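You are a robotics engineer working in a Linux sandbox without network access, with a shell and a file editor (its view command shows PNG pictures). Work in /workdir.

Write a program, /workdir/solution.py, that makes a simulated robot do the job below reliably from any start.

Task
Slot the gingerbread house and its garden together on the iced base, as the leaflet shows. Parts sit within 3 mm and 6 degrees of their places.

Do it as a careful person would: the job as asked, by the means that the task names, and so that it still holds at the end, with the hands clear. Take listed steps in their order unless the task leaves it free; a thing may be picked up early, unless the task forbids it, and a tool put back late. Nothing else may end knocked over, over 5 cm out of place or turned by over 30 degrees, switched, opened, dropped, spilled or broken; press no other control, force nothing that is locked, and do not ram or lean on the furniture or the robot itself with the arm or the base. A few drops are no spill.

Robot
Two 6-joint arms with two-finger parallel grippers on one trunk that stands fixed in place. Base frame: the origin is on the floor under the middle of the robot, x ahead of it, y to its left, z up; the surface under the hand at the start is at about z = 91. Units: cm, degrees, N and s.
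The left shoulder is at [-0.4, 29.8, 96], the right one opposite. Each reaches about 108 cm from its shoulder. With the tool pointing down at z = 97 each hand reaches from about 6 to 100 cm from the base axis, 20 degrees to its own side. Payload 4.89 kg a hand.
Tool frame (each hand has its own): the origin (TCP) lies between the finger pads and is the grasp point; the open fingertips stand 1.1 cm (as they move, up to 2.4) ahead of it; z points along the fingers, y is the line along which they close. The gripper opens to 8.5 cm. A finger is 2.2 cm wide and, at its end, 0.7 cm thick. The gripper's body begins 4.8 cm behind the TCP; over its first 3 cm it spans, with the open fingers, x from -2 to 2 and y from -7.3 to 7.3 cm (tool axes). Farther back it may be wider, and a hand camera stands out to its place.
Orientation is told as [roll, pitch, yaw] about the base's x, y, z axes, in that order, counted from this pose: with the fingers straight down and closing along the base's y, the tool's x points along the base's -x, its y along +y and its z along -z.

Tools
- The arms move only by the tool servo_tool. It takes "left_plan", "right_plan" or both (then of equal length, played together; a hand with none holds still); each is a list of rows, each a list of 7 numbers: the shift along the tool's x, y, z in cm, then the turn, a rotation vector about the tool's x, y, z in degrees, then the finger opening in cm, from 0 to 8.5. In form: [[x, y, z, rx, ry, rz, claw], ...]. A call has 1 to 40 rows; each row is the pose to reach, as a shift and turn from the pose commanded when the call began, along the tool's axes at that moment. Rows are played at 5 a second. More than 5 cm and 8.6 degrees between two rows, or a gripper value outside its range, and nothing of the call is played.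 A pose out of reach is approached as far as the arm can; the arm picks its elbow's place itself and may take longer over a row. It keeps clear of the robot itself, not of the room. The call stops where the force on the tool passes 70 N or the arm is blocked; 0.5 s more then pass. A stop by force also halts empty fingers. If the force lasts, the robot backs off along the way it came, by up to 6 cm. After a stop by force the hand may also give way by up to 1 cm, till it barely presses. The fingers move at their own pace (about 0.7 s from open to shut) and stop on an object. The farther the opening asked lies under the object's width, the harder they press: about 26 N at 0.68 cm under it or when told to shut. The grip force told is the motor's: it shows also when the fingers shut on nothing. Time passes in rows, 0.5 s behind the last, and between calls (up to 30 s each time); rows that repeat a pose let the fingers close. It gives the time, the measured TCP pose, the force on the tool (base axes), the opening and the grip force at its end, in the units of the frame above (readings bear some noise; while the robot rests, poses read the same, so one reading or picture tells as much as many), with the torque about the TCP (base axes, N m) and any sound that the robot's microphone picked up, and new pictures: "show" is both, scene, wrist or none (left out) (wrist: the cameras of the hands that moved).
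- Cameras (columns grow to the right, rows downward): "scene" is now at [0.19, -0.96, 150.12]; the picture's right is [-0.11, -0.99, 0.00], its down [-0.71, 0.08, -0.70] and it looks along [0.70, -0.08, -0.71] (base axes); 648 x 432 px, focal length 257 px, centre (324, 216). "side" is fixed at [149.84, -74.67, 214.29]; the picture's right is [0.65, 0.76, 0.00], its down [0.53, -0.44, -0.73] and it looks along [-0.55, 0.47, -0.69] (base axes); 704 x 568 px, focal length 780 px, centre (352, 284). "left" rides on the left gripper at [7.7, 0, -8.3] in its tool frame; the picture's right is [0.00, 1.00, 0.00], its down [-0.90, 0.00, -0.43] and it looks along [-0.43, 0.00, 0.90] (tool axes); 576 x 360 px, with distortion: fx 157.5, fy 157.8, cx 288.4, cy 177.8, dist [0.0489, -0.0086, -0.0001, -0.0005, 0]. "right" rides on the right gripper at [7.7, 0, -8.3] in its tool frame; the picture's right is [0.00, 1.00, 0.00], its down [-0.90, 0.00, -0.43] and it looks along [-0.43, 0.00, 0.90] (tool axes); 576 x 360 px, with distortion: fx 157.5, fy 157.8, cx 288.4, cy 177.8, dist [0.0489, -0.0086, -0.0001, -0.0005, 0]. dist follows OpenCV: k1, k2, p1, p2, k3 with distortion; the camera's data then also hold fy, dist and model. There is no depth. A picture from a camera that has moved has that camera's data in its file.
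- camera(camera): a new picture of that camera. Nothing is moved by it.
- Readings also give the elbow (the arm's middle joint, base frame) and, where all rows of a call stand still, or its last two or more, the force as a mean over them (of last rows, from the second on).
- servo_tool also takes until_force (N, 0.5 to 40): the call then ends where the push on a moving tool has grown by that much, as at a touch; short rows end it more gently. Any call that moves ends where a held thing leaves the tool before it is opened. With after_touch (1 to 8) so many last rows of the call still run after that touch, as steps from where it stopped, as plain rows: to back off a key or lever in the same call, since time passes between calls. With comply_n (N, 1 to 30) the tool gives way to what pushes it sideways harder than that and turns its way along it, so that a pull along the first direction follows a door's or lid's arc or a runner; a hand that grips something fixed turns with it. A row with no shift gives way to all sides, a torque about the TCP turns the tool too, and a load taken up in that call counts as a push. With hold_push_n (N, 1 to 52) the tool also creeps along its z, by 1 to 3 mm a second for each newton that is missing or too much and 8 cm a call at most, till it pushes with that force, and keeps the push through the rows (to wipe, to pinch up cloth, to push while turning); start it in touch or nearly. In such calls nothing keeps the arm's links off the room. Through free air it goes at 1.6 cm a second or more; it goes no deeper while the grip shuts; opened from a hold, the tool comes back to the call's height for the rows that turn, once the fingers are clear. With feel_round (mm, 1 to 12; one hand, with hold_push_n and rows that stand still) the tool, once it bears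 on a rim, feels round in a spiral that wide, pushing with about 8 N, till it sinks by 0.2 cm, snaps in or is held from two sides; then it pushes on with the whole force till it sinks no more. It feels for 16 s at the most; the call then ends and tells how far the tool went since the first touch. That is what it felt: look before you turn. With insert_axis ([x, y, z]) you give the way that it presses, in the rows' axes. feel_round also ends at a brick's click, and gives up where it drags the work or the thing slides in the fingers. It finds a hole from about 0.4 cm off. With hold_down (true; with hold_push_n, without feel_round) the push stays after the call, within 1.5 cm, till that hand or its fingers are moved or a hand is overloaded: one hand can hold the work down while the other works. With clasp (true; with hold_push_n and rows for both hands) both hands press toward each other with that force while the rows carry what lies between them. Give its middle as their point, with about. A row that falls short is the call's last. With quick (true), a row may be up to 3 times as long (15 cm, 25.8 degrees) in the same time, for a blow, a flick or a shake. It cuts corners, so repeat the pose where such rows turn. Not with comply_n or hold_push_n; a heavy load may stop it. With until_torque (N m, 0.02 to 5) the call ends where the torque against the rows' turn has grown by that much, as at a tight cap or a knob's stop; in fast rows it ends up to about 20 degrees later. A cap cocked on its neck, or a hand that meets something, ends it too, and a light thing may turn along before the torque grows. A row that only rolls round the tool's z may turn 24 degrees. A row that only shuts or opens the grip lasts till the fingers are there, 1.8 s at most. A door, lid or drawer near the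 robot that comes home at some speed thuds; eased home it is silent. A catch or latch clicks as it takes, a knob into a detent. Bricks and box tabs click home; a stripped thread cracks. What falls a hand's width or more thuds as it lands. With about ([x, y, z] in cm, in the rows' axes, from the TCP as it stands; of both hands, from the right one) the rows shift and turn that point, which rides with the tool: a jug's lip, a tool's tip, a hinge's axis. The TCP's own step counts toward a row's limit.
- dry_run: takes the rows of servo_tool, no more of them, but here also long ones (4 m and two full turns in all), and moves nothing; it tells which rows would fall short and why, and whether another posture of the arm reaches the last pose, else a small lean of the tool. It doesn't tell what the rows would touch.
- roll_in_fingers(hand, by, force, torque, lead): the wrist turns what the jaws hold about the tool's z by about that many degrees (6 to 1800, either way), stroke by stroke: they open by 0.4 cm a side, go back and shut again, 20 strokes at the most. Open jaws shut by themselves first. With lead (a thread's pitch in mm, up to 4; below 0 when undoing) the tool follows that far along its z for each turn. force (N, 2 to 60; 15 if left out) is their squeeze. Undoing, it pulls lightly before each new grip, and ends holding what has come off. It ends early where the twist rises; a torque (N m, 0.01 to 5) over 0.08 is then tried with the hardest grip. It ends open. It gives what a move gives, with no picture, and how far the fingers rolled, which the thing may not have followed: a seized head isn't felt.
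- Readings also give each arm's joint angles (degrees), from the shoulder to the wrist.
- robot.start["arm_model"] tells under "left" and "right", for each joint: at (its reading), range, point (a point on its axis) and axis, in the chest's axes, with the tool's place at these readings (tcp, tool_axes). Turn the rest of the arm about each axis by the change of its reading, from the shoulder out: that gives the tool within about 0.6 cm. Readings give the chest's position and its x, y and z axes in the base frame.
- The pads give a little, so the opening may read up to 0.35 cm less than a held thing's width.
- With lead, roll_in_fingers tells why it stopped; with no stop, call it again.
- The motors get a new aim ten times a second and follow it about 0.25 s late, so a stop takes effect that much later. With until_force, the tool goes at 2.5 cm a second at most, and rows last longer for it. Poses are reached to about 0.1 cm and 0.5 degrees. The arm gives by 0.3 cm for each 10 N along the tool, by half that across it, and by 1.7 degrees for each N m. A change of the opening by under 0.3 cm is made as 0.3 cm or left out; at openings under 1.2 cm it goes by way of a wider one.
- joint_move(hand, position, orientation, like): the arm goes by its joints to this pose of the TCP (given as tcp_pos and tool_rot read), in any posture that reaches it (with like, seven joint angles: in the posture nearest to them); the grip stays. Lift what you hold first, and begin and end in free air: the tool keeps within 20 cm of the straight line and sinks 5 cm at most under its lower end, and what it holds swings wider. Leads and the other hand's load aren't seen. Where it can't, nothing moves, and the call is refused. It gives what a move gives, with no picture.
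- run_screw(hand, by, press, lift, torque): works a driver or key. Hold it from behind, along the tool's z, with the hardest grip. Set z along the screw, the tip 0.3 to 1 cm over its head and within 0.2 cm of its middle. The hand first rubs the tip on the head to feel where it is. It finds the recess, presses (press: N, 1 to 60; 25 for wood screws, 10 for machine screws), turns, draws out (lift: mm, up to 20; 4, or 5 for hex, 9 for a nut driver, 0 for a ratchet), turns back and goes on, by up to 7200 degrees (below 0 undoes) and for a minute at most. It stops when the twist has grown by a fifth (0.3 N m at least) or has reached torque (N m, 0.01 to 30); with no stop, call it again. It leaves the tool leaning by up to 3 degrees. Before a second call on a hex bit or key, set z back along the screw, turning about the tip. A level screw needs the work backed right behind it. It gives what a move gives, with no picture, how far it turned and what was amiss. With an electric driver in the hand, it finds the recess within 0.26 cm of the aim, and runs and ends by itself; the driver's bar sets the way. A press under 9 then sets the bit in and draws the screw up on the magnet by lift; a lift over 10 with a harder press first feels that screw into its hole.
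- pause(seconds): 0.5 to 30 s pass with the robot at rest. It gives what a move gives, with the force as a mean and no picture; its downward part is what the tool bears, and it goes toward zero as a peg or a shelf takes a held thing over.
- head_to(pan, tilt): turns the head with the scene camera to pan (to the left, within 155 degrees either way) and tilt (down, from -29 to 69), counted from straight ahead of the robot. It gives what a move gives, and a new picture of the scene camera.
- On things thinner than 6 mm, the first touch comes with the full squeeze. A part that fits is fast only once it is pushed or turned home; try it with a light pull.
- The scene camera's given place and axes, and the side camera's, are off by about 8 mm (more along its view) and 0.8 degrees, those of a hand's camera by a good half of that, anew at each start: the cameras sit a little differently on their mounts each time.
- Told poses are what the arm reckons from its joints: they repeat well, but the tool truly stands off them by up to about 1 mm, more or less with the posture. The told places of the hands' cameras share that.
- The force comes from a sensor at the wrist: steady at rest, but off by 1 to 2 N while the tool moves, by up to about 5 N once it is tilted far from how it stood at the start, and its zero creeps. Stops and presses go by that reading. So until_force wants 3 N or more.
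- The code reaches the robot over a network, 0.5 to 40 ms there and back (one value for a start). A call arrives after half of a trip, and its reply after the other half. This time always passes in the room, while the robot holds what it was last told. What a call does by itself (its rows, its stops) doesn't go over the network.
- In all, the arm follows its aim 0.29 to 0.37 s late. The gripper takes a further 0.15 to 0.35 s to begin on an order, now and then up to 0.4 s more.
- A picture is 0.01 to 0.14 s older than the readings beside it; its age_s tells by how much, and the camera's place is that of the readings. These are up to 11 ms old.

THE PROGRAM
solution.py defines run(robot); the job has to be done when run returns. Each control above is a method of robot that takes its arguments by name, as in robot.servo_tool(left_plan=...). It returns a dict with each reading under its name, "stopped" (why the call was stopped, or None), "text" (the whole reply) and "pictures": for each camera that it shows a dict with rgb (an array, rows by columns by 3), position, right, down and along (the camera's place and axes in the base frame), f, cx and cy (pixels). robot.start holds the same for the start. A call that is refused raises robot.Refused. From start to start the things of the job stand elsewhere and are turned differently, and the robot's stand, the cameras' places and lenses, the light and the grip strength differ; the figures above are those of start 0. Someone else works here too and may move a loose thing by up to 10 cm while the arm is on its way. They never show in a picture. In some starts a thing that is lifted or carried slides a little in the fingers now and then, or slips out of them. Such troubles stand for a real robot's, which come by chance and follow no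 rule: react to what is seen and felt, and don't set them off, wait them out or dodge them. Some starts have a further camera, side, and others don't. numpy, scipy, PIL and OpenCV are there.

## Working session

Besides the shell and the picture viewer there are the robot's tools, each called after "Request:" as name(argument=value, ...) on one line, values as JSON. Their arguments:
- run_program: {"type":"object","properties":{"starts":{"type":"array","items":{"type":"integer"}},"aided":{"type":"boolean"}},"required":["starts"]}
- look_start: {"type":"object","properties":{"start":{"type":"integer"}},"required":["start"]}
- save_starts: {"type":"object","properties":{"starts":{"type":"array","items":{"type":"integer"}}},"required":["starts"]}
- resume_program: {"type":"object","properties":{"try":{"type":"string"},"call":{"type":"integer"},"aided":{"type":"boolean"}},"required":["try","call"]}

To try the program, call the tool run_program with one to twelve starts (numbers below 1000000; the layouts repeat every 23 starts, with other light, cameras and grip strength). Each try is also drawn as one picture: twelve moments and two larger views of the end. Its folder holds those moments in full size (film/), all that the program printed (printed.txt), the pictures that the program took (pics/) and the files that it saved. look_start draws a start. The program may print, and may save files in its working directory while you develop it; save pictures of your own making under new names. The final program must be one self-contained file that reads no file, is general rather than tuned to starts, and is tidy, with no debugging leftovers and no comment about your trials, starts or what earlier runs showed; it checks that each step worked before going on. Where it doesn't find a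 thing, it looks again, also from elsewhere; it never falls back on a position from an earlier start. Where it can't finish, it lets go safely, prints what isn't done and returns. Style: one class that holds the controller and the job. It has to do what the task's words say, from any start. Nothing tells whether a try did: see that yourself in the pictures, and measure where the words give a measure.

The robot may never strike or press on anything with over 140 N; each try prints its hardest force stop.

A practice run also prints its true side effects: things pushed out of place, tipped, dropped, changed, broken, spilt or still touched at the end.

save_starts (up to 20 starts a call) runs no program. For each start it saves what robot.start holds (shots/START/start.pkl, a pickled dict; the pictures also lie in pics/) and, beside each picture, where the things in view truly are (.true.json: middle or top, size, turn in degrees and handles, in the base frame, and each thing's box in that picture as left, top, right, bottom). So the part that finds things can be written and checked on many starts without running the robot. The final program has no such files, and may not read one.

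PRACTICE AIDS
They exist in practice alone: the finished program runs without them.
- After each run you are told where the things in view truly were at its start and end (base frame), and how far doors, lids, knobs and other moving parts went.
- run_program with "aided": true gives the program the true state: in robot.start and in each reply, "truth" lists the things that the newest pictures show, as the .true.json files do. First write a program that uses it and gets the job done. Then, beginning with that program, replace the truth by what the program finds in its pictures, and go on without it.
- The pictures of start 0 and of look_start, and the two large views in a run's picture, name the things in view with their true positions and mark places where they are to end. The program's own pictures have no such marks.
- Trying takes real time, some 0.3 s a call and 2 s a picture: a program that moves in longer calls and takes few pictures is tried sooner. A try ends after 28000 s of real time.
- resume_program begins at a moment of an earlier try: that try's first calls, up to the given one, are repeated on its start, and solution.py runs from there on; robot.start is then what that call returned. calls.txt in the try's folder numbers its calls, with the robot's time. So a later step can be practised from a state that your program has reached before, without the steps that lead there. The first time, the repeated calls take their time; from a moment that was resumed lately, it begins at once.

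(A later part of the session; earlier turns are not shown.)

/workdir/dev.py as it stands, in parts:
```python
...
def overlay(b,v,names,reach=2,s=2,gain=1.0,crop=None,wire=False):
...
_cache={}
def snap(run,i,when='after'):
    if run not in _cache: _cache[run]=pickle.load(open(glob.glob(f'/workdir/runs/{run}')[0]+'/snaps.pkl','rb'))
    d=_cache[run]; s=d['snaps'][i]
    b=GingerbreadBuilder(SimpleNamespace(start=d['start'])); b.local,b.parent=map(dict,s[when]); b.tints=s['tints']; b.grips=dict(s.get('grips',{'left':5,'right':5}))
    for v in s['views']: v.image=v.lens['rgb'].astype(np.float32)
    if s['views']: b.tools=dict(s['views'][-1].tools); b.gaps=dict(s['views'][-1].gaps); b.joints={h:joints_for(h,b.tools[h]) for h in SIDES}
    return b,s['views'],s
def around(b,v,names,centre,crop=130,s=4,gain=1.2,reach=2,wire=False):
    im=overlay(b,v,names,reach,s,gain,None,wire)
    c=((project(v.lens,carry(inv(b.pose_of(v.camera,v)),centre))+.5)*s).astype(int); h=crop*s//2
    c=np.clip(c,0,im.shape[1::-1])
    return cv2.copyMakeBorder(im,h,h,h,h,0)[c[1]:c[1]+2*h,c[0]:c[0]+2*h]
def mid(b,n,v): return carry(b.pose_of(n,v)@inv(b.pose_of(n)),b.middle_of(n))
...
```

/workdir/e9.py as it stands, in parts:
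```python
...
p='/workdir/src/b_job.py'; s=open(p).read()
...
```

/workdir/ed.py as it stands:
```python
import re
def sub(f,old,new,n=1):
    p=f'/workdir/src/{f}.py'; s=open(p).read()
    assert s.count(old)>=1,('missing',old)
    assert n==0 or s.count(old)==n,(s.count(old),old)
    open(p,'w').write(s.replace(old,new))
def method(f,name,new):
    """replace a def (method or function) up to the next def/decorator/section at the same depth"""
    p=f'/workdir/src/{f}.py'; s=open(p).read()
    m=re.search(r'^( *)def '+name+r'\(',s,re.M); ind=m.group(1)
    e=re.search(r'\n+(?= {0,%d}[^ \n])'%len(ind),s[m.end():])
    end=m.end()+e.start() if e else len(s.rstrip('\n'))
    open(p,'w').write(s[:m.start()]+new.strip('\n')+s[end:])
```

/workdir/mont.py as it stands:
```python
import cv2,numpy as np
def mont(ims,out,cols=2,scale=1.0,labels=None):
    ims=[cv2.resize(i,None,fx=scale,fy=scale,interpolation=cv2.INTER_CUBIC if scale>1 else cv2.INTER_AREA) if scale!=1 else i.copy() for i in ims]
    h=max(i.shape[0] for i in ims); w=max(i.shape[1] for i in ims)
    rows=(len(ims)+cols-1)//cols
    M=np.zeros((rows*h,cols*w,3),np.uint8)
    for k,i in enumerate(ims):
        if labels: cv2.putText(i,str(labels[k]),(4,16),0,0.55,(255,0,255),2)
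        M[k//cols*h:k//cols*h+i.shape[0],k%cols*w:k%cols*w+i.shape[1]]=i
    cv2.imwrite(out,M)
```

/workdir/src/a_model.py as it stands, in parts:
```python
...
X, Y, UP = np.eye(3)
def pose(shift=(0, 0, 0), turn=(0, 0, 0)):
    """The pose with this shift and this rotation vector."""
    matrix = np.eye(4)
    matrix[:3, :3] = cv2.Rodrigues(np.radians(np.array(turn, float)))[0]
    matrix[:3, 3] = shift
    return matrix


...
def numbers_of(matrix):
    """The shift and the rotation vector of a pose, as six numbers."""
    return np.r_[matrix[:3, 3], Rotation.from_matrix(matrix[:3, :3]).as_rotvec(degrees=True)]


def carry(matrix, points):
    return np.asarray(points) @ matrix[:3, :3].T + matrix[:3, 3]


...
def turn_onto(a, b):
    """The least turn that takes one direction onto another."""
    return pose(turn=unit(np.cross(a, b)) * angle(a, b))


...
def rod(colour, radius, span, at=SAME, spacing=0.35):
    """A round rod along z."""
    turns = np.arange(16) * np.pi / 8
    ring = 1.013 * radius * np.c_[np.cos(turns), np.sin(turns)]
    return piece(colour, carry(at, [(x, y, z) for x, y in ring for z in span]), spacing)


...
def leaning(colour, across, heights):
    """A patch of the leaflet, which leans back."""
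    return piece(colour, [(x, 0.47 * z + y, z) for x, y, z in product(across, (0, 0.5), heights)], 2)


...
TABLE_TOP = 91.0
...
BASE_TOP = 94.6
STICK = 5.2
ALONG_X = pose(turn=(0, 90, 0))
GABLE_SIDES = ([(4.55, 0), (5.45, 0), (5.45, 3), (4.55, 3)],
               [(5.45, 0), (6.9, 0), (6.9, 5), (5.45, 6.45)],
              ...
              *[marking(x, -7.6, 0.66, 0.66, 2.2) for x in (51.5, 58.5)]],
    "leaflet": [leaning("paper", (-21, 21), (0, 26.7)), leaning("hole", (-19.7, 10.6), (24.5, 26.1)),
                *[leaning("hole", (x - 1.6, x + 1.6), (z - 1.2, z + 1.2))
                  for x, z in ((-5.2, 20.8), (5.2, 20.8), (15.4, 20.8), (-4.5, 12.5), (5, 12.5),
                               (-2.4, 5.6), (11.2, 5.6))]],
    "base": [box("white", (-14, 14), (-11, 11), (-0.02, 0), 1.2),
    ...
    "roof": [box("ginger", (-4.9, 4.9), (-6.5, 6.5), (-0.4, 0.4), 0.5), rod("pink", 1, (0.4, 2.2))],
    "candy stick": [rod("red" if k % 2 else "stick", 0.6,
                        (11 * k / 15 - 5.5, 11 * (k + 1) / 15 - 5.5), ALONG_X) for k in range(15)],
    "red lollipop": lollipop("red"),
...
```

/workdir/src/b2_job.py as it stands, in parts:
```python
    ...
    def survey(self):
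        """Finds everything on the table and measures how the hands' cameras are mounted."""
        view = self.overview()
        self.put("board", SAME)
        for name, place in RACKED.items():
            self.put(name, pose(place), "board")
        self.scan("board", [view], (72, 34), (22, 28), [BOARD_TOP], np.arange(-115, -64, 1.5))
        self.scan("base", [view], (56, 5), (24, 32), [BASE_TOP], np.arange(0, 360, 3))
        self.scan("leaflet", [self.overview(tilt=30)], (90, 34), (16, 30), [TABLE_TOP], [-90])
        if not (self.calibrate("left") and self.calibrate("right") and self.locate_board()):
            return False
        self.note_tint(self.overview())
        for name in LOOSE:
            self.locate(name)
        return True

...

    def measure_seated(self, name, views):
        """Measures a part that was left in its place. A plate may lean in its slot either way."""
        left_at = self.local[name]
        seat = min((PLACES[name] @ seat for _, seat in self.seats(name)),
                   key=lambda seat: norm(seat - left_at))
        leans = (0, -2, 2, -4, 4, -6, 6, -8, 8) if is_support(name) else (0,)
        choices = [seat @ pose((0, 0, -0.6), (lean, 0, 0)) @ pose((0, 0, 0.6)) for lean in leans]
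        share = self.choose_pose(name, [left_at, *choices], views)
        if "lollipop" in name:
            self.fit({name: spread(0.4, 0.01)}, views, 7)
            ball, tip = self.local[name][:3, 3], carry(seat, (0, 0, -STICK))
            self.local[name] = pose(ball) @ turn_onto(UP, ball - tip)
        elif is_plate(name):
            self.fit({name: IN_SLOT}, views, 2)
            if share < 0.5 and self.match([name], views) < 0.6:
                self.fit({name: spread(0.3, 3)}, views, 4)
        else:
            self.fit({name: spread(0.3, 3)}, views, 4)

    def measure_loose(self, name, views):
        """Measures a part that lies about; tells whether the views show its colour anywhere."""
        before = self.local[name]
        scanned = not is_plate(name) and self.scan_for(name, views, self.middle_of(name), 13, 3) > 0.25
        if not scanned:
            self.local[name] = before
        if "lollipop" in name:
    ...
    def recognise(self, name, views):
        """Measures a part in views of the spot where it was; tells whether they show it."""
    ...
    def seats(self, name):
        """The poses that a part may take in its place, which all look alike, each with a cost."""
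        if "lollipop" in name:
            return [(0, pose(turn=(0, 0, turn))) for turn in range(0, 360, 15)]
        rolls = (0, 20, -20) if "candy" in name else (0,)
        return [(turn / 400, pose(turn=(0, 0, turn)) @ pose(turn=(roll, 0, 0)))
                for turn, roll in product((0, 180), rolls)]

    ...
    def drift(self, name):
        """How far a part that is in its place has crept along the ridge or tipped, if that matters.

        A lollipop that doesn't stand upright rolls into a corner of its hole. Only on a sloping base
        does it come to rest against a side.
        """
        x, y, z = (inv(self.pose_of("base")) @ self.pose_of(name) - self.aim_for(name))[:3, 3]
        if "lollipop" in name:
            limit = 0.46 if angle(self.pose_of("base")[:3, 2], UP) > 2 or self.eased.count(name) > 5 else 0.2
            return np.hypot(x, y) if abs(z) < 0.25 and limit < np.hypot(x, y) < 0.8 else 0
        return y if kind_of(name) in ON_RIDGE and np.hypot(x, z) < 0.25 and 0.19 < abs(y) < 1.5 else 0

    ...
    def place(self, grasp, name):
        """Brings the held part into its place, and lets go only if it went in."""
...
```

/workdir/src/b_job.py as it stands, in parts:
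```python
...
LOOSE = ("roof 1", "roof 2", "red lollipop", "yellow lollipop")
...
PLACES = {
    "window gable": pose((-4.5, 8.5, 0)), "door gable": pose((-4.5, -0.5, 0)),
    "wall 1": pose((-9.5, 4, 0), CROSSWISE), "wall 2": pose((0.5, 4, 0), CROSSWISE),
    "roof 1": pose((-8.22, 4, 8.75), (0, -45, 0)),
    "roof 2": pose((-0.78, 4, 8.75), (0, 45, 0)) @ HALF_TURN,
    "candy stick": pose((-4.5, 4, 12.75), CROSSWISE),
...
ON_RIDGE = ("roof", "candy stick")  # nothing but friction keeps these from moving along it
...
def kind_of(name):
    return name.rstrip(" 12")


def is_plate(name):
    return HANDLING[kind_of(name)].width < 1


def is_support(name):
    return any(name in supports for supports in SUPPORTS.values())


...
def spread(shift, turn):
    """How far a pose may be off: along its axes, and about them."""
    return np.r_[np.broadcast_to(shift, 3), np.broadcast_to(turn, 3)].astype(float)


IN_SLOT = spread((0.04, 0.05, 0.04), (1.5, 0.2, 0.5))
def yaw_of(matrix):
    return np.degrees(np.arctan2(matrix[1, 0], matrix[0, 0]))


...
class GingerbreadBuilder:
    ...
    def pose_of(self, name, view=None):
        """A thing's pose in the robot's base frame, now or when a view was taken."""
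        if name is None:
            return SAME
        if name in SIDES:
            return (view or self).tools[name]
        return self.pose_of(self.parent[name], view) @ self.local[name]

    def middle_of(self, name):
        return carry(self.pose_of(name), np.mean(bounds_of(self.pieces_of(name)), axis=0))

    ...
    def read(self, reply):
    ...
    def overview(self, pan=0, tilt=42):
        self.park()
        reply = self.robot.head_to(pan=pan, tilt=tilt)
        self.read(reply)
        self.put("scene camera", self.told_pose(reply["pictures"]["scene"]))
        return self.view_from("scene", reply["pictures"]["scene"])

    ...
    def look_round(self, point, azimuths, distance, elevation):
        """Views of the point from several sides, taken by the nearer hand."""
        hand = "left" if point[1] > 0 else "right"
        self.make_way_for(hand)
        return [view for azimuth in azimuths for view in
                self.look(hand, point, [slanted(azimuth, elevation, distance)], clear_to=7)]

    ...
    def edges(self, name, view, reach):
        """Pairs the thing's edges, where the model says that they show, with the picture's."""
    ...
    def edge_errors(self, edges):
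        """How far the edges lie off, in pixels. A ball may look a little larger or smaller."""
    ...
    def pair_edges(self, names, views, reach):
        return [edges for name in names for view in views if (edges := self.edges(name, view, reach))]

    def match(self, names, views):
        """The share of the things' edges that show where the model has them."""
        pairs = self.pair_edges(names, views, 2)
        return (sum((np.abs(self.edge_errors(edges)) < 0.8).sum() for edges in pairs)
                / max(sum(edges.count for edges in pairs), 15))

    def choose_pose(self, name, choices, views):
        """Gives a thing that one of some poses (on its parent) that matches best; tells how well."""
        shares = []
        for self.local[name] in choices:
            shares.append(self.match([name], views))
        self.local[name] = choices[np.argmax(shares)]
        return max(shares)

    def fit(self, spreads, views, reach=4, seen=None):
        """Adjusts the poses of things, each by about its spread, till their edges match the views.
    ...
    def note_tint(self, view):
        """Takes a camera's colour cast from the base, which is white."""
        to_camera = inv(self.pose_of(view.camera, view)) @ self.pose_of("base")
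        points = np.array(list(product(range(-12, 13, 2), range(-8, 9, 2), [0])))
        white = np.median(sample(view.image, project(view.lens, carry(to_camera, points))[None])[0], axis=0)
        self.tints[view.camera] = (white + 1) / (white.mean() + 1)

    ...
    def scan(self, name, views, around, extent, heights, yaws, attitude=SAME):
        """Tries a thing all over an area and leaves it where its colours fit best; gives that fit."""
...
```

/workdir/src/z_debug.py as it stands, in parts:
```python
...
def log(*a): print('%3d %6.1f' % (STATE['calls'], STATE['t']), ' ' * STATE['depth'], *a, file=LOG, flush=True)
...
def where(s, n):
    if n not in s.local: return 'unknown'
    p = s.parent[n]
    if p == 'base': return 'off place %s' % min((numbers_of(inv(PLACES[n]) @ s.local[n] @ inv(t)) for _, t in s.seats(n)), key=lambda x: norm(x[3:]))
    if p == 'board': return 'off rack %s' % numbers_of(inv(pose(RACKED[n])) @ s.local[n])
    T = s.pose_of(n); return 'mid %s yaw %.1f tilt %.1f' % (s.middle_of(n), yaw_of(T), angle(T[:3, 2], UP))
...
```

View /workdir/pics/w.png

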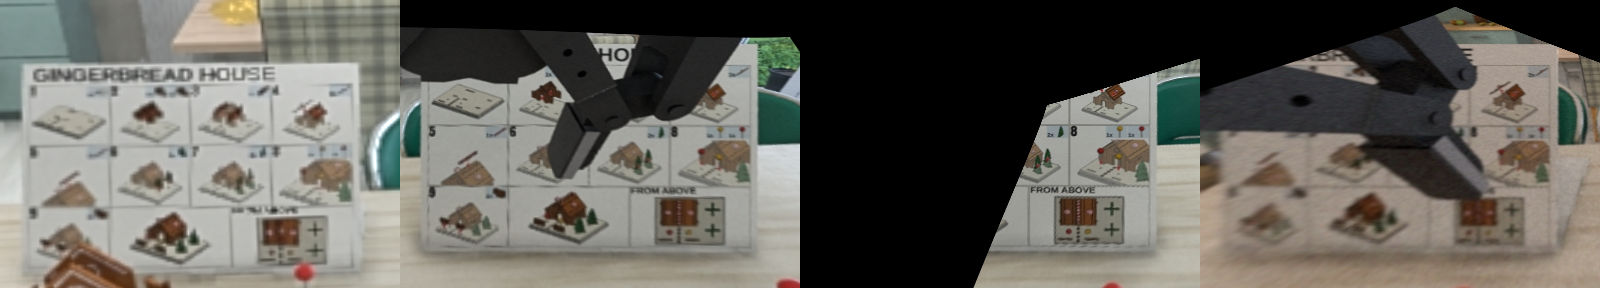

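```bash
cd /workdir; python3 - <<'E'
from ed import *
sub('a_model','(x, 0.47 * z + y, z)','(x, 0.58 * z + y, z)')
sub('a_model','''[leaning("paper", (-21, 21), (0, 26.7)), leaning("hole", (-19.7, 10.6), (24.5, 26.1)),''','''[leaning("paper", (-21, 21), (0, 26.5)), leaning("hole", (-19.7, 10.6), (24.3, 26)),''')
sub('a_model','''((-5.2, 20.8), (5.2, 20.8), (15.4, 20.8), (-4.5, 12.5), (5, 12.5),
                               (-2.4, 5.6), (11.2, 5.6))''','''((-5.3, 20.2), (5.2, 20.2), (15.4, 20.2), (-4.5, 12.3), (5, 12.3),
                               (-2.5, 5.5), (10.9, 5.5))''')
E
cat > t63.py <<'E'
from dev import *
import re,os
ims=[]
for d in sorted(glob.glob('runs/040_*')):
    r=os.path.basename(d); L=open(d+'/log.txt').read()
    i=[int(x) for x in re.findall(r'scan#(\d+) board',L)][1]
    b0,v0,_=snap(r,2,'before')
    s0=b0.scan("leaflet", v0, (90, 34), (16, 30), [TABLE_TOP], [-90]); T0=b0.pose_of('leaflet')
    b,v,s=snap(r,i,'after')
    t=time.time()
    sc=b.scan('leaflet',v,T0[:2,3],(11,6),[TABLE_TOP],np.arange(-100,-79,2.))
    T=b.pose_of('leaflet')
    print(r,'%.2f'%s0,T0[:2,3],'%.2f'%sc,T[:2,3],round(yaw_of(T)+90),'%.1fs'%(time.time()-t))
    im=overlay(b,v[0],['leaflet'],s=1,gain=1.2,wire=True); ims.append(im)
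    _cache.clear() if '_cache' in globals() else None
cv2.imwrite('pics/w.png',np.vstack([np.hstack(ims[k:k+3]) for k in range(0,12,3)]))
E
python3 t63.py
```

```text
040_start23 0.52 [81.6 19.6] 0.45 [88.8 21.6] -4 0.1s
040_start24 0.57 [92.4 36. ] 0.37 [94.4 38.4] -4 0.1s
040_start28 0.62 [82. 32.] 0.49 [84.4 31.2] -2 0.1s
040_start30 0.56 [84.8 17.2] 0.46 [88.  18.4] -4 0.1s
040_start31 0.62 [82.8 46.4] 0.44 [83.6 44.4] -2 0.1s
040_start33 0.56 [84.8 36.4] 0.44 [85.2 36. ] 2 0.1s
040_start35 0.57 [80.8 35.6] 0.48 [84.4 36.4] -2 0.1s
040_start37 0.57 [82.8 14.8] 0.45 [81.6 14. ] 2 0.1s
040_start38 0.50 [89.2 27.2] 0.48 [89.2 27.6] -4 0.1s
040_start40 0.50 [91.2 42.4] 0.32 [96.4 43.2] -8 0.1s
040_start41 0.44 [82.8 29.6] 0.32 [90.  33.2] -4 0.1s
040_start42 0.67 [83.2 20.8] 0.50 [84.8 21.6] 0 0.1s
```

View /workdir/pics/w.png

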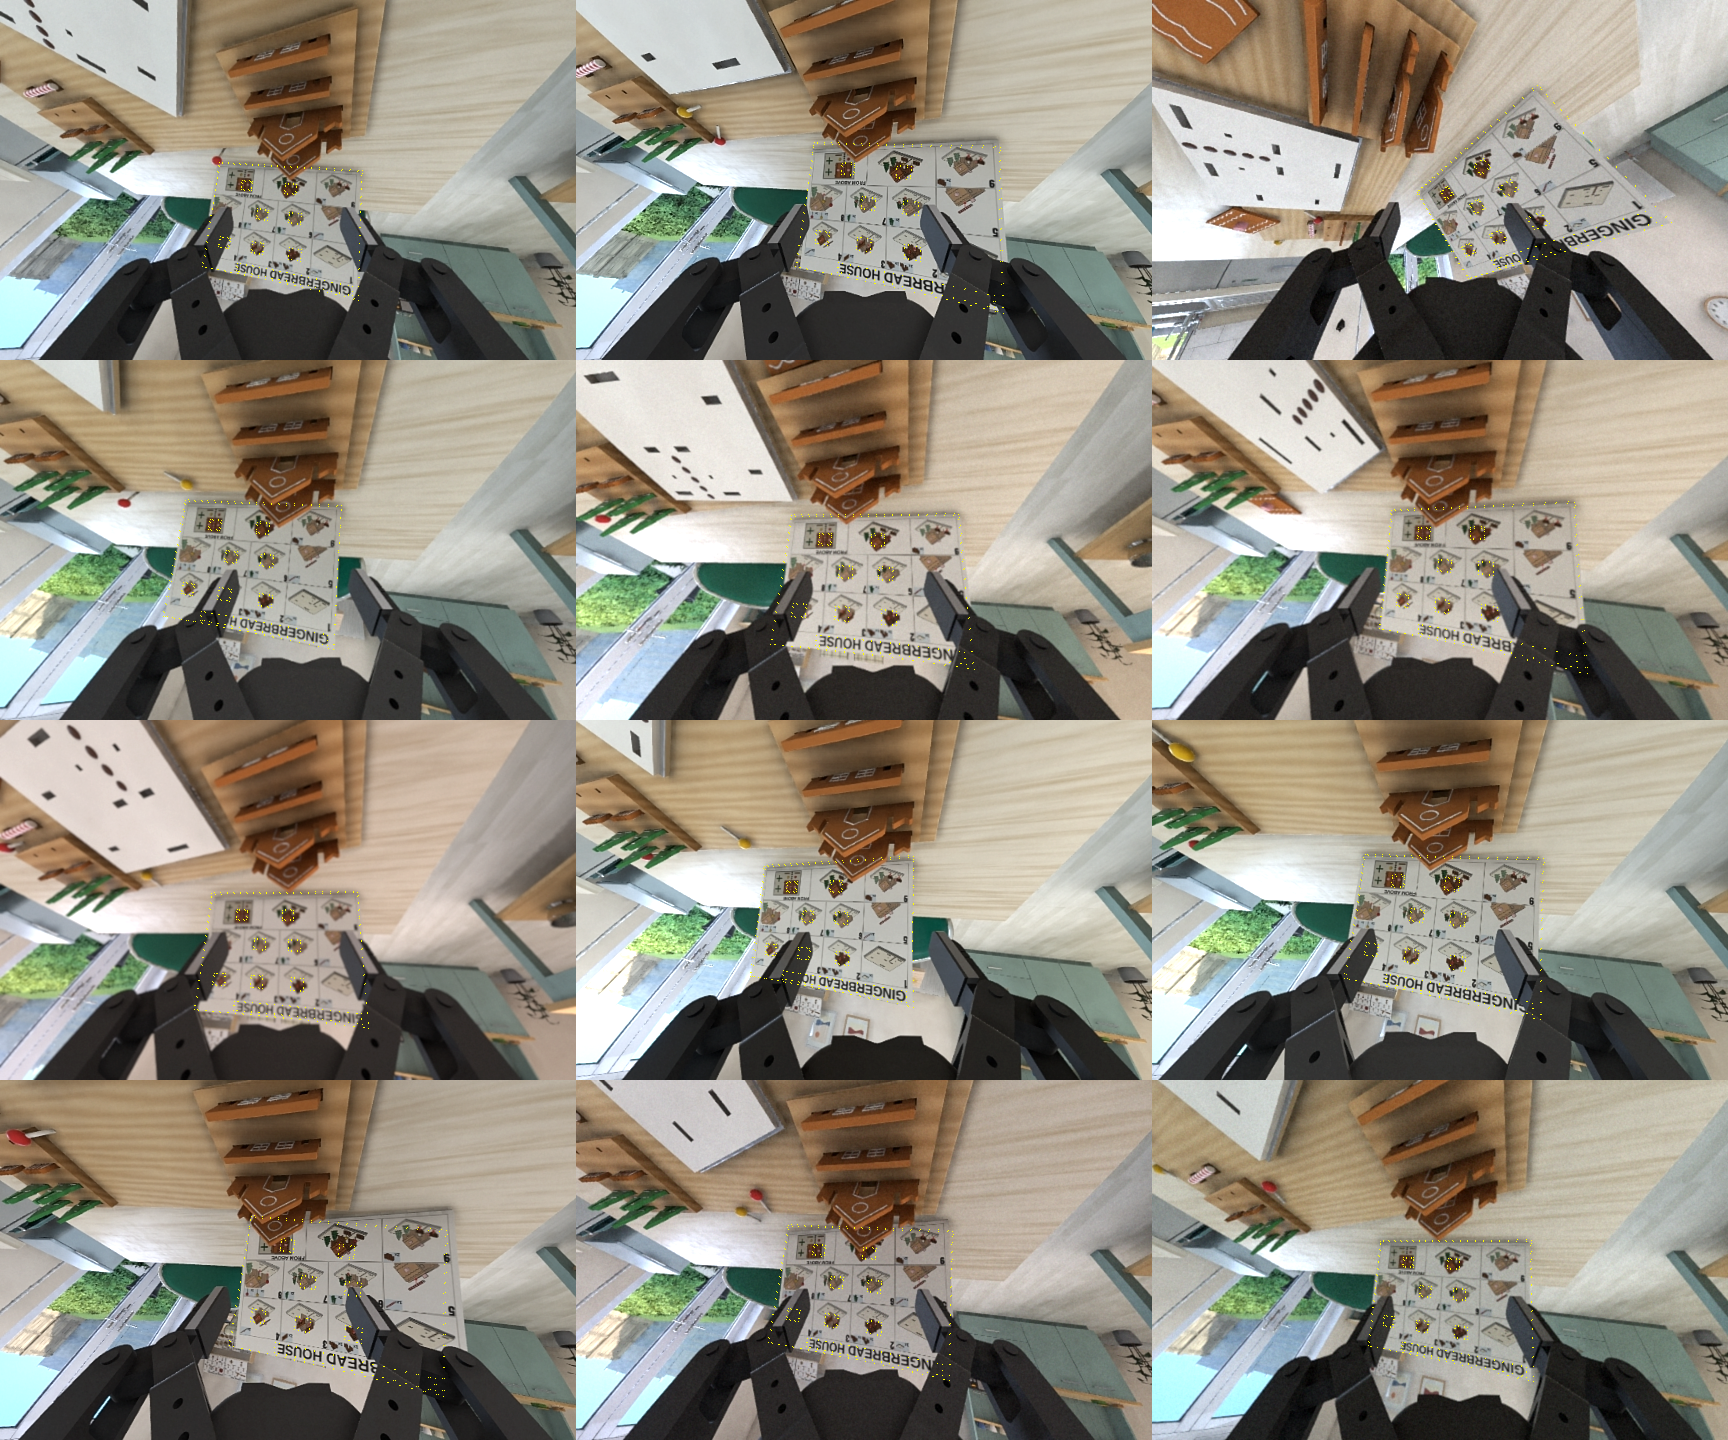

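```bash
cd /workdir; python3 - <<'E'
from ed import *
sub('b2_job','''        self.note_tint(self.overview())
        for name in LOOSE:''','''        views = self.look_round(self.middle_of("leaflet"), (160, 200), 38, 35)
        if views:
            self.scan("leaflet", views, self.pose_of("leaflet")[:2, 3], (11, 7), [TABLE_TOP], range(-98, -81))
        self.note_tint(self.overview())
        for name in LOOSE:''')
E
grep "candy\|roof\|inspect" runs/040_start40/log.txt | grep "recognise\|let_go\|ease_home\|assemble\|inspect" | sed 's/off place//' | cut -c1-150 | tail -42
```

```text
 51  165.4  recognise#8 roof 1 True mid [ 56.82 -18.1   93.5 ] yaw 40.7 tilt 0.4 [0.74, 0.9, 0.73] 
 57  187.2  recognise#10 roof 1 True mid [ 56.82 -18.06  93.46] yaw -139.0 tilt 0.4 [0.9, 0.75, 0.76] 
 65  212.5  recognise#13 roof 2 True mid [64.46 40.69 93.41] yaw -16.8 tilt 0.7 [0.71, 0.57, 0.85] 
 71  232.3  recognise#15 roof 2 True mid [64.44 40.69 93.41] yaw 163.2 tilt 0.3 [0.67, 0.87, 0.68] 
267  915.2   recognise#59 roof 1 True mid [ 56.82 -18.05  93.45] yaw 41.0 tilt 0.4 [0.66, 0.72, 0.78] 
294 1014.3    let_go roof 1 base  [ 0.11  0.13 -0.05 -0.45  0.06  0.23] 
301 1039.2   recognise#65 roof 1 True  [ 0.12  0.22  0.11  0.66 -0.27 -0.56] [0.7, 0.6, 0.98] 
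301 1039.2  assemble roof 1 ==== True (17s)
307 1057.0   recognise#67 roof 2 True mid [64.49 40.7  93.42] yaw -16.7 tilt 0.4 [0.93, 0.68, 0.79] 
330 1168.8    let_go roof 2 base  [ 0.08 -0.16  0.08  0.22 -0.12 -0.1 ] 
338 1203.2   recognise#73 roof 2 True  [-0.05 -0.03  0.04  0.05 -0.32 -0.01] [0.85, 0.72, 0.94] 
338 1203.2  assemble roof 2 ==== True (40s)
345 1229.3   recognise#74 candy stick True off rack [-0.    0.03  0.04  0.    0.08 -0.09] [0.78, 0.8, 0.74] 
370 1306.1    let_go candy stick base  [ 0.2   0.02  0.04 -0.54 -0.01  0.04] 
378 1340.0   recognise#80 candy stick True  [ 0.04 -0.11  0.03 -0.06 -0.31 -0.09] [0.78, 0.73, 0.73] 
378 1340.0  assemble candy stick ==== True (13s)
781 2753.7   recognise#164 roof 1 True  [-0.03 -0.34 -0.01 -0.53 -0.09  0.66] [0.25, 0.68, 0.69, 0.77, 0.79] 
781 2753.7   recognise#166 roof 2 True  [-0.07  0.67  0.03  0.05  0.08 -0.37] [0.86, 0.76, 0.73, 0.57, 0.82] 
781 2753.7   recognise#168 candy stick True  [ 0.34 -0.03 -0.02 -0.45  0.7   0.17] [0.77, 0.68, 0.69, 0.66, 0.67] 
787 2800.1    recognise#186 roof 1 True  [-0.03 -0.33 -0.01 -0.44  0.02 -0.11] [0.71, 0.67, 0.9] 
796 2833.9     let_go roof 1 base  [-0.08  0.09 -0.12 -0.33  0.26 -0.03] 
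796 2833.9    ease_home roof 1  [-0.08  0.09 -0.12 -0.33  0.26 -0.03] 
802 2852.4    recognise#188 roof 1 True  [-0.06  0.03 -0.05 -0.3  -0.62 -0.29] [0.62, 0.52, 0.91] 
802 2852.4   assemble roof 1 ==== True (5s)
809 2872.4    recognise#190 roof 2 True  [-0.09  0.51  0.04  0.11 -0.18 -0.44] [0.67, 0.62, 0.88] 
818 2911.6     let_go roof 2 base  [-0.07 -0.07 -0.01  0.09 -0.06 -0.27] 
818 2911.6    ease_home roof 2  [-0.07 -0.07 -0.01  0.09 -0.06 -0.27] 
825 2930.3    recognise#192 roof 2 True  [-0.08 -0.01  0.04 -0.07 -0.29 -0.47] [0.64, 0.56, 0.94] 
825 2930.3   assemble roof 2 ==== True (5s)
831 2946.6    recognise#194 candy stick True  [ 0.28 -0.15 -0.01 -0.7   0.75 -0.45] [0.69, 0.71, 0.59] 
840 2980.2     let_go candy stick base  [ 0.07 -0.08  0.04 -0.73  0.91 -0.28] 
840 2980.2    ease_home candy stick  [ 0.07 -0.08  0.04 -0.73  0.91 -0.28] 
846 3002.8    recognise#196 candy stick True  [ 0.06 -0.06 -0.03 -0.87  0.55 -0.29] [0.69, 0.68, 0.61] 
846 3002.8   assemble candy stick ==== True (5s)
857 3033.2   recognise#206 roof 1 True  [-0.06 -0.11 -0.03 -0.14  0.01 -0.1 ] [0.79, 0.95, 0.9, 0.68, 0.13] 
857 3033.2   recognise#208 roof 2 True  [-0.09  0.02  0.02 -0.04 -0.12 -0.23] [0.82, 0.71, 0.73, 0.52, 0.8] 
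857 3033.2   recognise#210 candy stick True  [ 0.06 -0.03 -0.08 -0.72  0.89 -0.08] [0.75, 0.68, 0.71, 0.66, 0.65] 
857 3033.2  inspect [] (101s)
```

```bash
cd /workdir; cat > t64.py <<'E'
from dev import *
import dev,re,os
n='candy stick'
for d in sorted(glob.glob('runs/040_*')):
    r=os.path.basename(d); L=open(d+'/log.txt').read()
    ids=[int(x) for x in re.findall(r'recognise#(\d+) candy stick True off place',L)]
    for i in ids if '40' in r[-2:] else ids[:2]:
        b,v,s=snap(r,i,'after'); T=b.local[n]; out=[]
        for k in (-2,-1,0,1,2):
            b.local[n]=T@pose((k*22/15,0,0)); out.append(b.match([n],v))
        print(r,i,len(v),np.array(out),np.argmax(out)-2)
    dev._cache.clear()
E
python3 t64.py
```

```text
040_start23 96 3 [0.53 0.58 0.65 0.57 0.5 ] 0
040_start24 80 3 [0.55 0.65 0.75 0.68 0.6 ] 0
040_start24 162 5 [0.54 0.63 0.77 0.7  0.58] 0
040_start28 82 3 [0.55 0.63 0.73 0.63 0.54] 0
040_start28 164 5 [0.55 0.63 0.77 0.66 0.55] 0
040_start30 80 3 [0.56 0.65 0.76 0.67 0.58] 0
040_start30 171 5 [0.54 0.63 0.77 0.72 0.7 ] 0
040_start31 80 3 [0.6  0.68 0.76 0.69 0.6 ] 0
040_start31 179 5 [0.53 0.62 0.72 0.64 0.56] 0
040_start33 82 3 [0.57 0.65 0.72 0.64 0.57] 0
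040_start33 161 5 [0.56 0.64 0.72 0.67 0.6 ] 0
040_start35 81 3 [0.53 0.6  0.73 0.6  0.51] 0
040_start35 175 5 [0.53 0.64 0.78 0.81 0.81] 2
040_start37 89 3 [0.5  0.57 0.67 0.59 0.5 ] 0
040_start37 184 5 [0.48 0.54 0.6  0.5  0.45] 0
040_start38 82 3 [0.55 0.62 0.74 0.62 0.56] 0
040_start38 172 5 [0.5  0.56 0.67 0.64 0.59] 0
040_start40 80 3 [0.59 0.64 0.75 0.63 0.55] 0
040_start40 168 5 [0.67 0.8  0.7  0.59 0.49] -1
040_start40 194 3 [0.65 0.73 0.66 0.55 0.49] -1
040_start40 196 3 [0.66 0.74 0.66 0.54 0.46] -1
040_start40 210 5 [0.67 0.78 0.69 0.59 0.49] -1
040_start41 81 3 [0.59 0.66 0.8  0.69 0.58] 0
040_start41 157 5 [0.51 0.6  0.74 0.62 0.52] 0
040_start42 89 3 [0.56 0.62 0.72 0.64 0.56] 0
040_start42 170 5 [0.56 0.63 0.75 0.68 0.63] 0
```

```bash
cd /workdir; grep "candy" runs/040_start35/log.txt | grep "recognise\|let_go\|ease_home" | sed 's/off place//' | cut -c1-150; cat > t65.py <<'E'
from dev import *
n='candy stick'; rows=[]
for r,i in (('040_start35',175),('040_start30',171),('040_start40',168)):
    b,v,s=snap(r,i,'after')
    rows.append(np.hstack([around(b,x,[n],b.middle_of(n),110,3,1.2) for x in v]))
cv2.imwrite('pics/w.png',np.vstack(rows))
E
python3 t65.py
```

```text
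347 1149.5   recognise#75 candy stick True off rack [ 0.02 -0.01  0.05  0.01  0.03 -0.03] [0.7, 0.82, 0.78] 
373 1233.8    let_go candy stick base  [ 0.04  0.01  0.1   0.26  0.19 -0.15] 
381 1265.3   recognise#81 candy stick True  [-0.03 -0.12  0.06  0.25 -0.59 -0.01] [0.81, 0.67, 0.71] 
859 2809.4   recognise#175 candy stick True  [ 0.   -0.07  0.05 -0.48  0.28 -0.08] [0.75, 0.8, 0.83, 0.84, 0.2] 
```

View /workdir/pics/w.png

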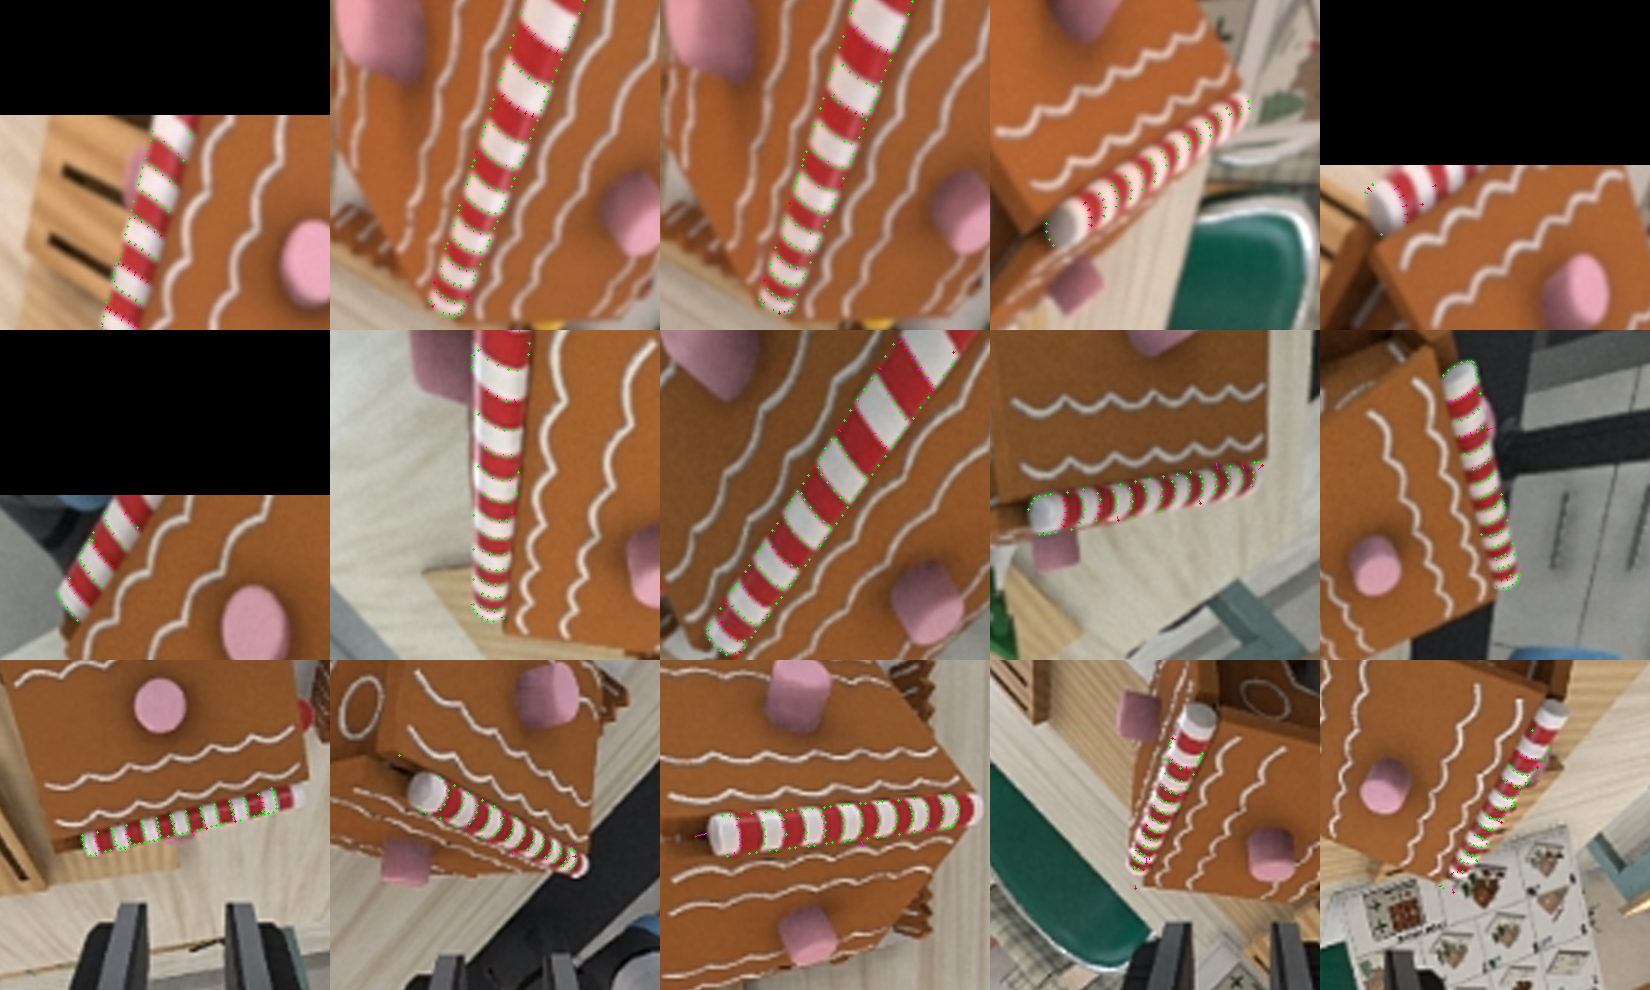

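```bash
cd /workdir; cp -r src src_040; python3 - <<'E'
from ed import *
method('b_job','match','''    def agreement(self, names, views):
        """How many points on the things' edges show where the model has them, and how many should."""
        pairs = self.pair_edges(names, views, 2)
        return (sum((np.abs(self.edge_errors(edges)) < 0.8).sum() for edges in pairs),
                sum(edges.count for edges in pairs))

    def match(self, names, views):
        """The share of the things' edges that show where the model has them."""
        shown, count = self.agreement(names, views)
        return shown / max(count, 15)
''')
method('b_job','choose_pose','''    def choose_pose(self, name, choices, views):
        """Gives a thing that one of some poses (on its parent) that explains the most edges."""
        counts = []
        for self.local[name] in choices:
            counts.append(self.agreement([name], views)[0])
        self.local[name] = choices[np.argmax(counts)]
''')
method('b2_job','measure_seated','''    def measure_seated(self, name, views):
        """Measures a part that was left in its place. It may have leant over or crept along."""
        left_at = self.local[name]
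        seat = min((PLACES[name] @ seat for _, seat in self.seats(name)),
                   key=lambda seat: norm(seat - left_at))
        leans = (0, -2, 2, -4, 4, -6, 6, -8, 8) if is_support(name) else (0,)
        creeps = np.arange(-1.25, 1.3, 0.25) if kind_of(name) in ON_RIDGE else (0,)
        self.choose_pose(name, [left_at, *[
            pose(creep * Y) @ seat @ pose(-0.6 * UP, lean * X) @ pose(0.6 * UP)
            for lean, creep in product(leans, creeps)]], views)
        if "lollipop" in name:
            self.fit({name: spread(0.4, 0.01)}, views, 7)
            ball, tip = self.local[name][:3, 3], carry(seat, (0, 0, -STICK))
            self.local[name] = pose(ball) @ turn_onto(UP, ball - tip)
        elif is_plate(name):
            share = self.match([name], views)
            self.fit({name: IN_SLOT}, views, 2)
            if share < 0.5 and self.match([name], views) < 0.6:
                self.fit({name: spread(0.3, 3)}, views, 4)
        else:
            self.fit({name: spread(0.3, 3)}, views, 4)
        if "candy" in name:  # moved by a pair of stripes, it looks much the same
            self.choose_pose(name, [self.local[name] @ pose(2 * STRIPE * pairs * X)
                                    for pairs in (0, 1, -1, 2, -2)], views)
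''')
sub('b2_job','0.19 < abs(y) < 1.5','0.19 < abs(y) < 4')
sub('a_model','''[rod("red" if k % 2 else "stick", 0.6,
                        (11 * k / 15 - 5.5, 11 * (k + 1) / 15 - 5.5), ALONG_X) for k in range(15)],''','''[rod("stick" if k % 2 else "red", 0.6, ((k - 0.5) * STRIPE, (k + 0.5) * STRIPE), ALONG_X)
                    for k in range(-7, 8)],''')
sub('a_model','STICK = 5.2\n','STICK = 5.2\nSTRIPE = 11 / 15\n')
E
grep -n "choose_pose" src/*.py
cat > t66.py <<'E'
from dev import *
import dev,re,os
from multiprocessing import Pool
def one(d):
    r=os.path.basename(d); L=open(d+'/log.txt').read(); out=[]; n=0
    for i,name in re.findall(r'recognise#(\d+) ([a-z 12]+?) True off place',L):
        i=int(i); b,v,s=snap(r,i,'before'); t=time.time(); ok=b.recognise(name,v); n+=1
        d_=numbers_of(inv(s['after'][0][name])@b.local[name]); 
        if 'lolli' in name: d_[3:]=0
        if 'candy' in name: d_[3]=0
        if not ok or norm(d_[:3])>.07 or norm(d_[3:])>.8: out.append('%s #%d %s %s %s new %.2f %.1fs'%(r,i,name,ok,d_,b.match([name],v),time.time()-t))
    return n,out
with Pool(6) as p:
    for n,o in p.map(one,sorted(glob.glob('runs/040_*'))): print(n,*o,sep='\n  ')
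E
nproc; time OMP_NUM_THREADS=1 python3 t66.py
```

```text
Shell command timed out.
Tool interaction exceeded 880.0 seconds.
```

```bash

```

```text
(no output)
```

```bash
cd /workdir; pkill -f t66.py; nproc; free -g | head -2; grep -n "choose_pose" src/*.py; ls -la runs/040_start40/snaps.pkl
```

```text
2
               total        used        free      shared  buff/cache   available
Mem:               3           0           3           0           0           3
src/b2_job.py:100:        self.choose_pose(name, [left_at, *[
src/b2_job.py:115:            self.choose_pose(name, [self.local[name] @ pose(2 * STRIPE * pairs * X)
src/b_job.py:504:    def choose_pose(self, name, choices, views):
-rw-r--r-- 1 agent agent 162460449 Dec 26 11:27 runs/040_start40/snaps.pkl
```

```bash
cd /workdir; python3 - <<'E'
s=open('t66.py').read()
s=s[:s.index('with Pool')]+'''for k in sys.argv[1:]:
    n,o=one(glob.glob('runs/'+k)[0]); print(k,n,*o,sep='\\n  ',flush=True); dev._cache.clear()
'''
open('t66.py','w').write(s.replace('from multiprocessing import Pool\n',''))
E
time OMP_NUM_THREADS=1 timeout 500 python3 t66.py 040_start40 040_start35 040_start37 040_start30 040_start42
```

```text
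040_start40
  51
  040_start40 #160 wall 1 True [ 0.03  0.03  0.22  0.86 -0.9   0.18] new 0.99 2.9s
  040_start40 #162 wall 2 True [-0.   -0.01  0.08 -0.18 -0.06  0.03] new 0.86 2.9s
  040_start40 #168 candy stick True [-1.47 -0.   -0.    0.   -0.46  0.05] new 0.81 4.7s
  040_start40 #194 candy stick True [-1.48  0.   -0.01  0.   -0.41  0.15] new 0.74 2.8s
  040_start40 #196 candy stick True [-1.47 -0.    0.    0.    0.   -0.  ] new 0.74 2.9s
  040_start40 #198 window gable True [-0.03  0.05 -0.02 -5.11 -0.03 -0.39] new 0.52 3.5s
  040_start40 #202 wall 1 True [ 0.05  0.07  0.22  0.54 -0.88  0.47] new 0.97 2.7s
  040_start40 #204 wall 2 True [ 0.01 -0.02  0.08 -0.41 -0.04 -0.06] new 0.83 2.9s
  040_start40 #210 candy stick True [-1.47  0.    0.    0.    0.   -0.  ] new 0.78 4.8s
  040_start40 #224 fence 1 True [-0.03 -0.02 -0.06  0.15 -0.06  0.23] new 0.96 3.0s
040_start35
  31
040_start37
  33
real	8m20.032s
user	8m17.273s
sys	0m2.157s
```

```bash
cd /workdir; python3 - <<'E'
from ed import *
method('b_job','choose_pose','''    def choose_pose(self, name, choices, merit):
        """Gives a thing that one of some poses (on its parent) that has the most merit, and gives that."""
        merits = []
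        for self.local[name] in choices:
            merits.append(merit())
        self.local[name] = choices[np.argmax(merits)]
        return max(merits)
''')
sub('b2_job','''        self.choose_pose(name, [left_at, *[
            pose(creep * Y) @ seat @ pose(-0.6 * UP, lean * X) @ pose(0.6 * UP)
            for lean, creep in product(leans, creeps)]], views)
''','''        choices = [pose(creep * Y) @ seat @ pose(-0.6 * UP, lean * X) @ pose(0.6 * UP)
                   for lean, creep in product(leans, creeps)]
        share = self.choose_pose(name, [left_at, *choices], lambda: self.match([name], views))
''')
sub('b2_job','''            share = self.match([name], views)
''','')
sub('b2_job','''            self.choose_pose(name, [self.local[name] @ pose(2 * STRIPE * pairs * X)
                                    for pairs in (0, 1, -1, 2, -2)], views)
''','''            choices = [self.local[name] @ pose(2 * STRIPE * pairs * X) for pairs in (0, 1, -1, 2, -2)]
            self.choose_pose(name, choices, lambda: self.agreement([name], views)[0])
''')
s=open('t66.py').read()
s=s.replace("        i=int(i);","        if kind_of(name) not in ON_RIDGE: continue\n        i=int(i);").replace("ok=b.recognise(name,v)","b.local['base']=s['after'][0]['base']; b.measure_seated(name,v); ok=True")
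open('t66.py','w').write(s)
E
time OMP_NUM_THREADS=1 timeout 400 python3 t66.py 040_start40 040_start35 040_start37 040_start30 040_start42 040_start38
```

```text
040_start40
  15
  040_start40 #168 candy stick True [-1.47 -0.   -0.    0.   -0.46  0.05] new 0.81 2.4s
  040_start40 #194 candy stick True [-1.47 -0.    0.    0.    0.    0.  ] new 0.73 1.5s
  040_start40 #196 candy stick True [-1.47 -0.    0.    0.    0.   -0.  ] new 0.74 1.5s
  040_start40 #210 candy stick True [-1.47  0.    0.    0.    0.   -0.  ] new 0.78 2.2s
040_start35
  6
040_start37
  6
040_start30
  28
040_start42
  6
040_start38
  7
real	1m8.322s
user	1m7.181s
sys	0m0.834s
```

```bash
cd /workdir; ./lg 040_start23 372 425 | cut -c1-170 | grep -v "recognise_base\|set_fingers" | head -40; echo; ./lg 040_start31 790 836 | cut -c1-170 | grep -v "recognise_base\|set_fingers" | head -50
```

```text
372 let_go roof 1 base off place [0.18 -0.04 0.07 0.3 0.31 -0.24] 
372 place roof 1 True lean 45 joints [58. 21. 81. 88. 134. -81.] (8s)
380 recognise#77 roof 1 True off place [0. 0.02 0.05 0.18 0.13 0.03] [0.8, 0.57, 0.91] 
380 assemble roof 1 ==== True (19s)
386 tumble roof 2 0.95 0.85 mid [52.26 -37.83 93.48] yaw 109.4 tilt 0.2 
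386 recognise#79 roof 2 True mid [52.26 -37.83 93.48] yaw 109.4 tilt 0.2 [0.94, 0.69, 0.91] 
392 take roof 2 right True gap 2.08 grip 6.8 lean 15 joints [-4. -0. 122. 128. 104. 66.] F [-0.85 0.97 0.76] 
400 measure_held#81 roof 2 True slip [0.08 -0.01 0.44 -0.51 -4.78 0.35] [0.83, 0.58, 0.76] 
402 place roof 2 False lean 30 joints [36. 47. 30. 47. 95. -8.] (6s)
405 lower roof 2 height -0.12 F [-0.4 0.83 0.93] grip 6.2 
407 let_go roof 2 mid [40.14 -42.34 92.26] yaw 90.1 tilt 0.9 
407 set_down roof 2 mid [40.14 -42.34 92.26] yaw 90.1 tilt 0.9 
413 tumble roof 2 0.96 0.86 mid [40.13 -42.3 92.26] yaw 90.0 tilt 0.1 
413 recognise#83 roof 2 True mid [40.13 -42.3 92.26] yaw 90.0 tilt 0.1 [0.94, 0.76, 0.87] (5s)
420 take roof 2 left True gap 2.03 grip 8.3 lean 15 joints [58. 55. 42. 111. 85. -19.] F [0.21 -0.13 0.19] 

797 measure_held#151 fence 2 True slip [-0.15 -0.01 -0.25 0.02 1. -0.05] [0.41, 0.47, 0.59] (4s)
800 tumble fence 2 0.49 0.37 mid [73.98 15.95 96.24] yaw 87.3 tilt 129.2 
800 measure_held#153 fence 2 False slip [-0.15 -0.01 -0.25 0.02 1. -0.05] [0.22, 0.52] 
807 measure_held#155 fence 2 True slip [-0.17 -0. -0.21 0. 1.41 -0.02] [0.31, 0.4, 0.52] 
810 tumble fence 2 0.51 0.38 mid [73.96 16.26 96.26] yaw 88.6 tilt 121.6 
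810 measure_held#157 fence 2 True slip [2.76 0.01 4.42 -0.65 -122.07 0.17] [0.2, 0.59] 
811 place fence 2 False lean 11 joints [6. 31. 73. 104. 79. -86.] (17s)
815 lower fence 2 height 0.06 F [-2.4 0.3 4.4] grip 25.2 
817 let_go fence 2 mid [35.28 4.57 94.07] yaw -31.3 tilt 51.9 
817 set_down fence 2 mid [35.28 4.57 94.07] yaw -31.3 tilt 51.9 
823 tumble fence 2 0.74 0.86 mid [37.22 3.41 93.94] yaw -60.6 tilt 89.3 
823 recognise#158 fence 2 True mid [37.22 3.41 93.94] yaw -60.6 tilt 89.3 [0.84, 0.96, 0.78] 
831 take fence 2 right True gap 0.68 grip 27.5 lean 49 joints [23. 23. 96. 83. 53. 41.] F [0.5 1.7 0.35] 
832 place fence 2 False lean 49 joints [23. 21. 93. 79. 53. 41.] 
835 lower fence 2 height 0.06 F [-1.7 -0.3 1.7] grip 26.8 
```

```bash
cd /workdir; ./lg 040_start31 780 800 | cut -c1-170 | grep -v "set_fingers" | head -20; cat > t65.py <<'E'
from dev import *
n='fence 2'; rows=[]
for r,i in (('040_start31',151),('040_start31',153),('040_start31',155)):
    b,v,s=snap(r,i,'after')
    ims=[around(b,x,[n],mid(b,n,x),90,5,1.3) for x in v]
    rows.append(np.hstack(ims+[np.zeros_like(ims[0])]*(3-len(ims))))
cv2.imwrite('pics/w.png',np.vstack(rows))
E
timeout 200 python3 t65.py
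```

```text
783 recognise#149 fence 2 True off rack [-0.06 0.02 0.01 -0.04 0.05 -0.04] [0.83, 0.5, 0.87] 
789 take fence 2 left True gap 0.68 grip 24.9 lean 10 joints [31. 53. 40. 98. 82. -54.] F [-0.54 0.52 -0.29] 
797 measure_held#151 fence 2 True slip [-0.15 -0.01 -0.25 0.02 1. -0.05] [0.41, 0.47, 0.59] (4s)
800 tumble fence 2 0.49 0.37 mid [73.98 15.95 96.24] yaw 87.3 tilt 129.2 
800 measure_held#153 fence 2 False slip [-0.15 -0.01 -0.25 0.02 1. -0.05] [0.22, 0.52] 
```

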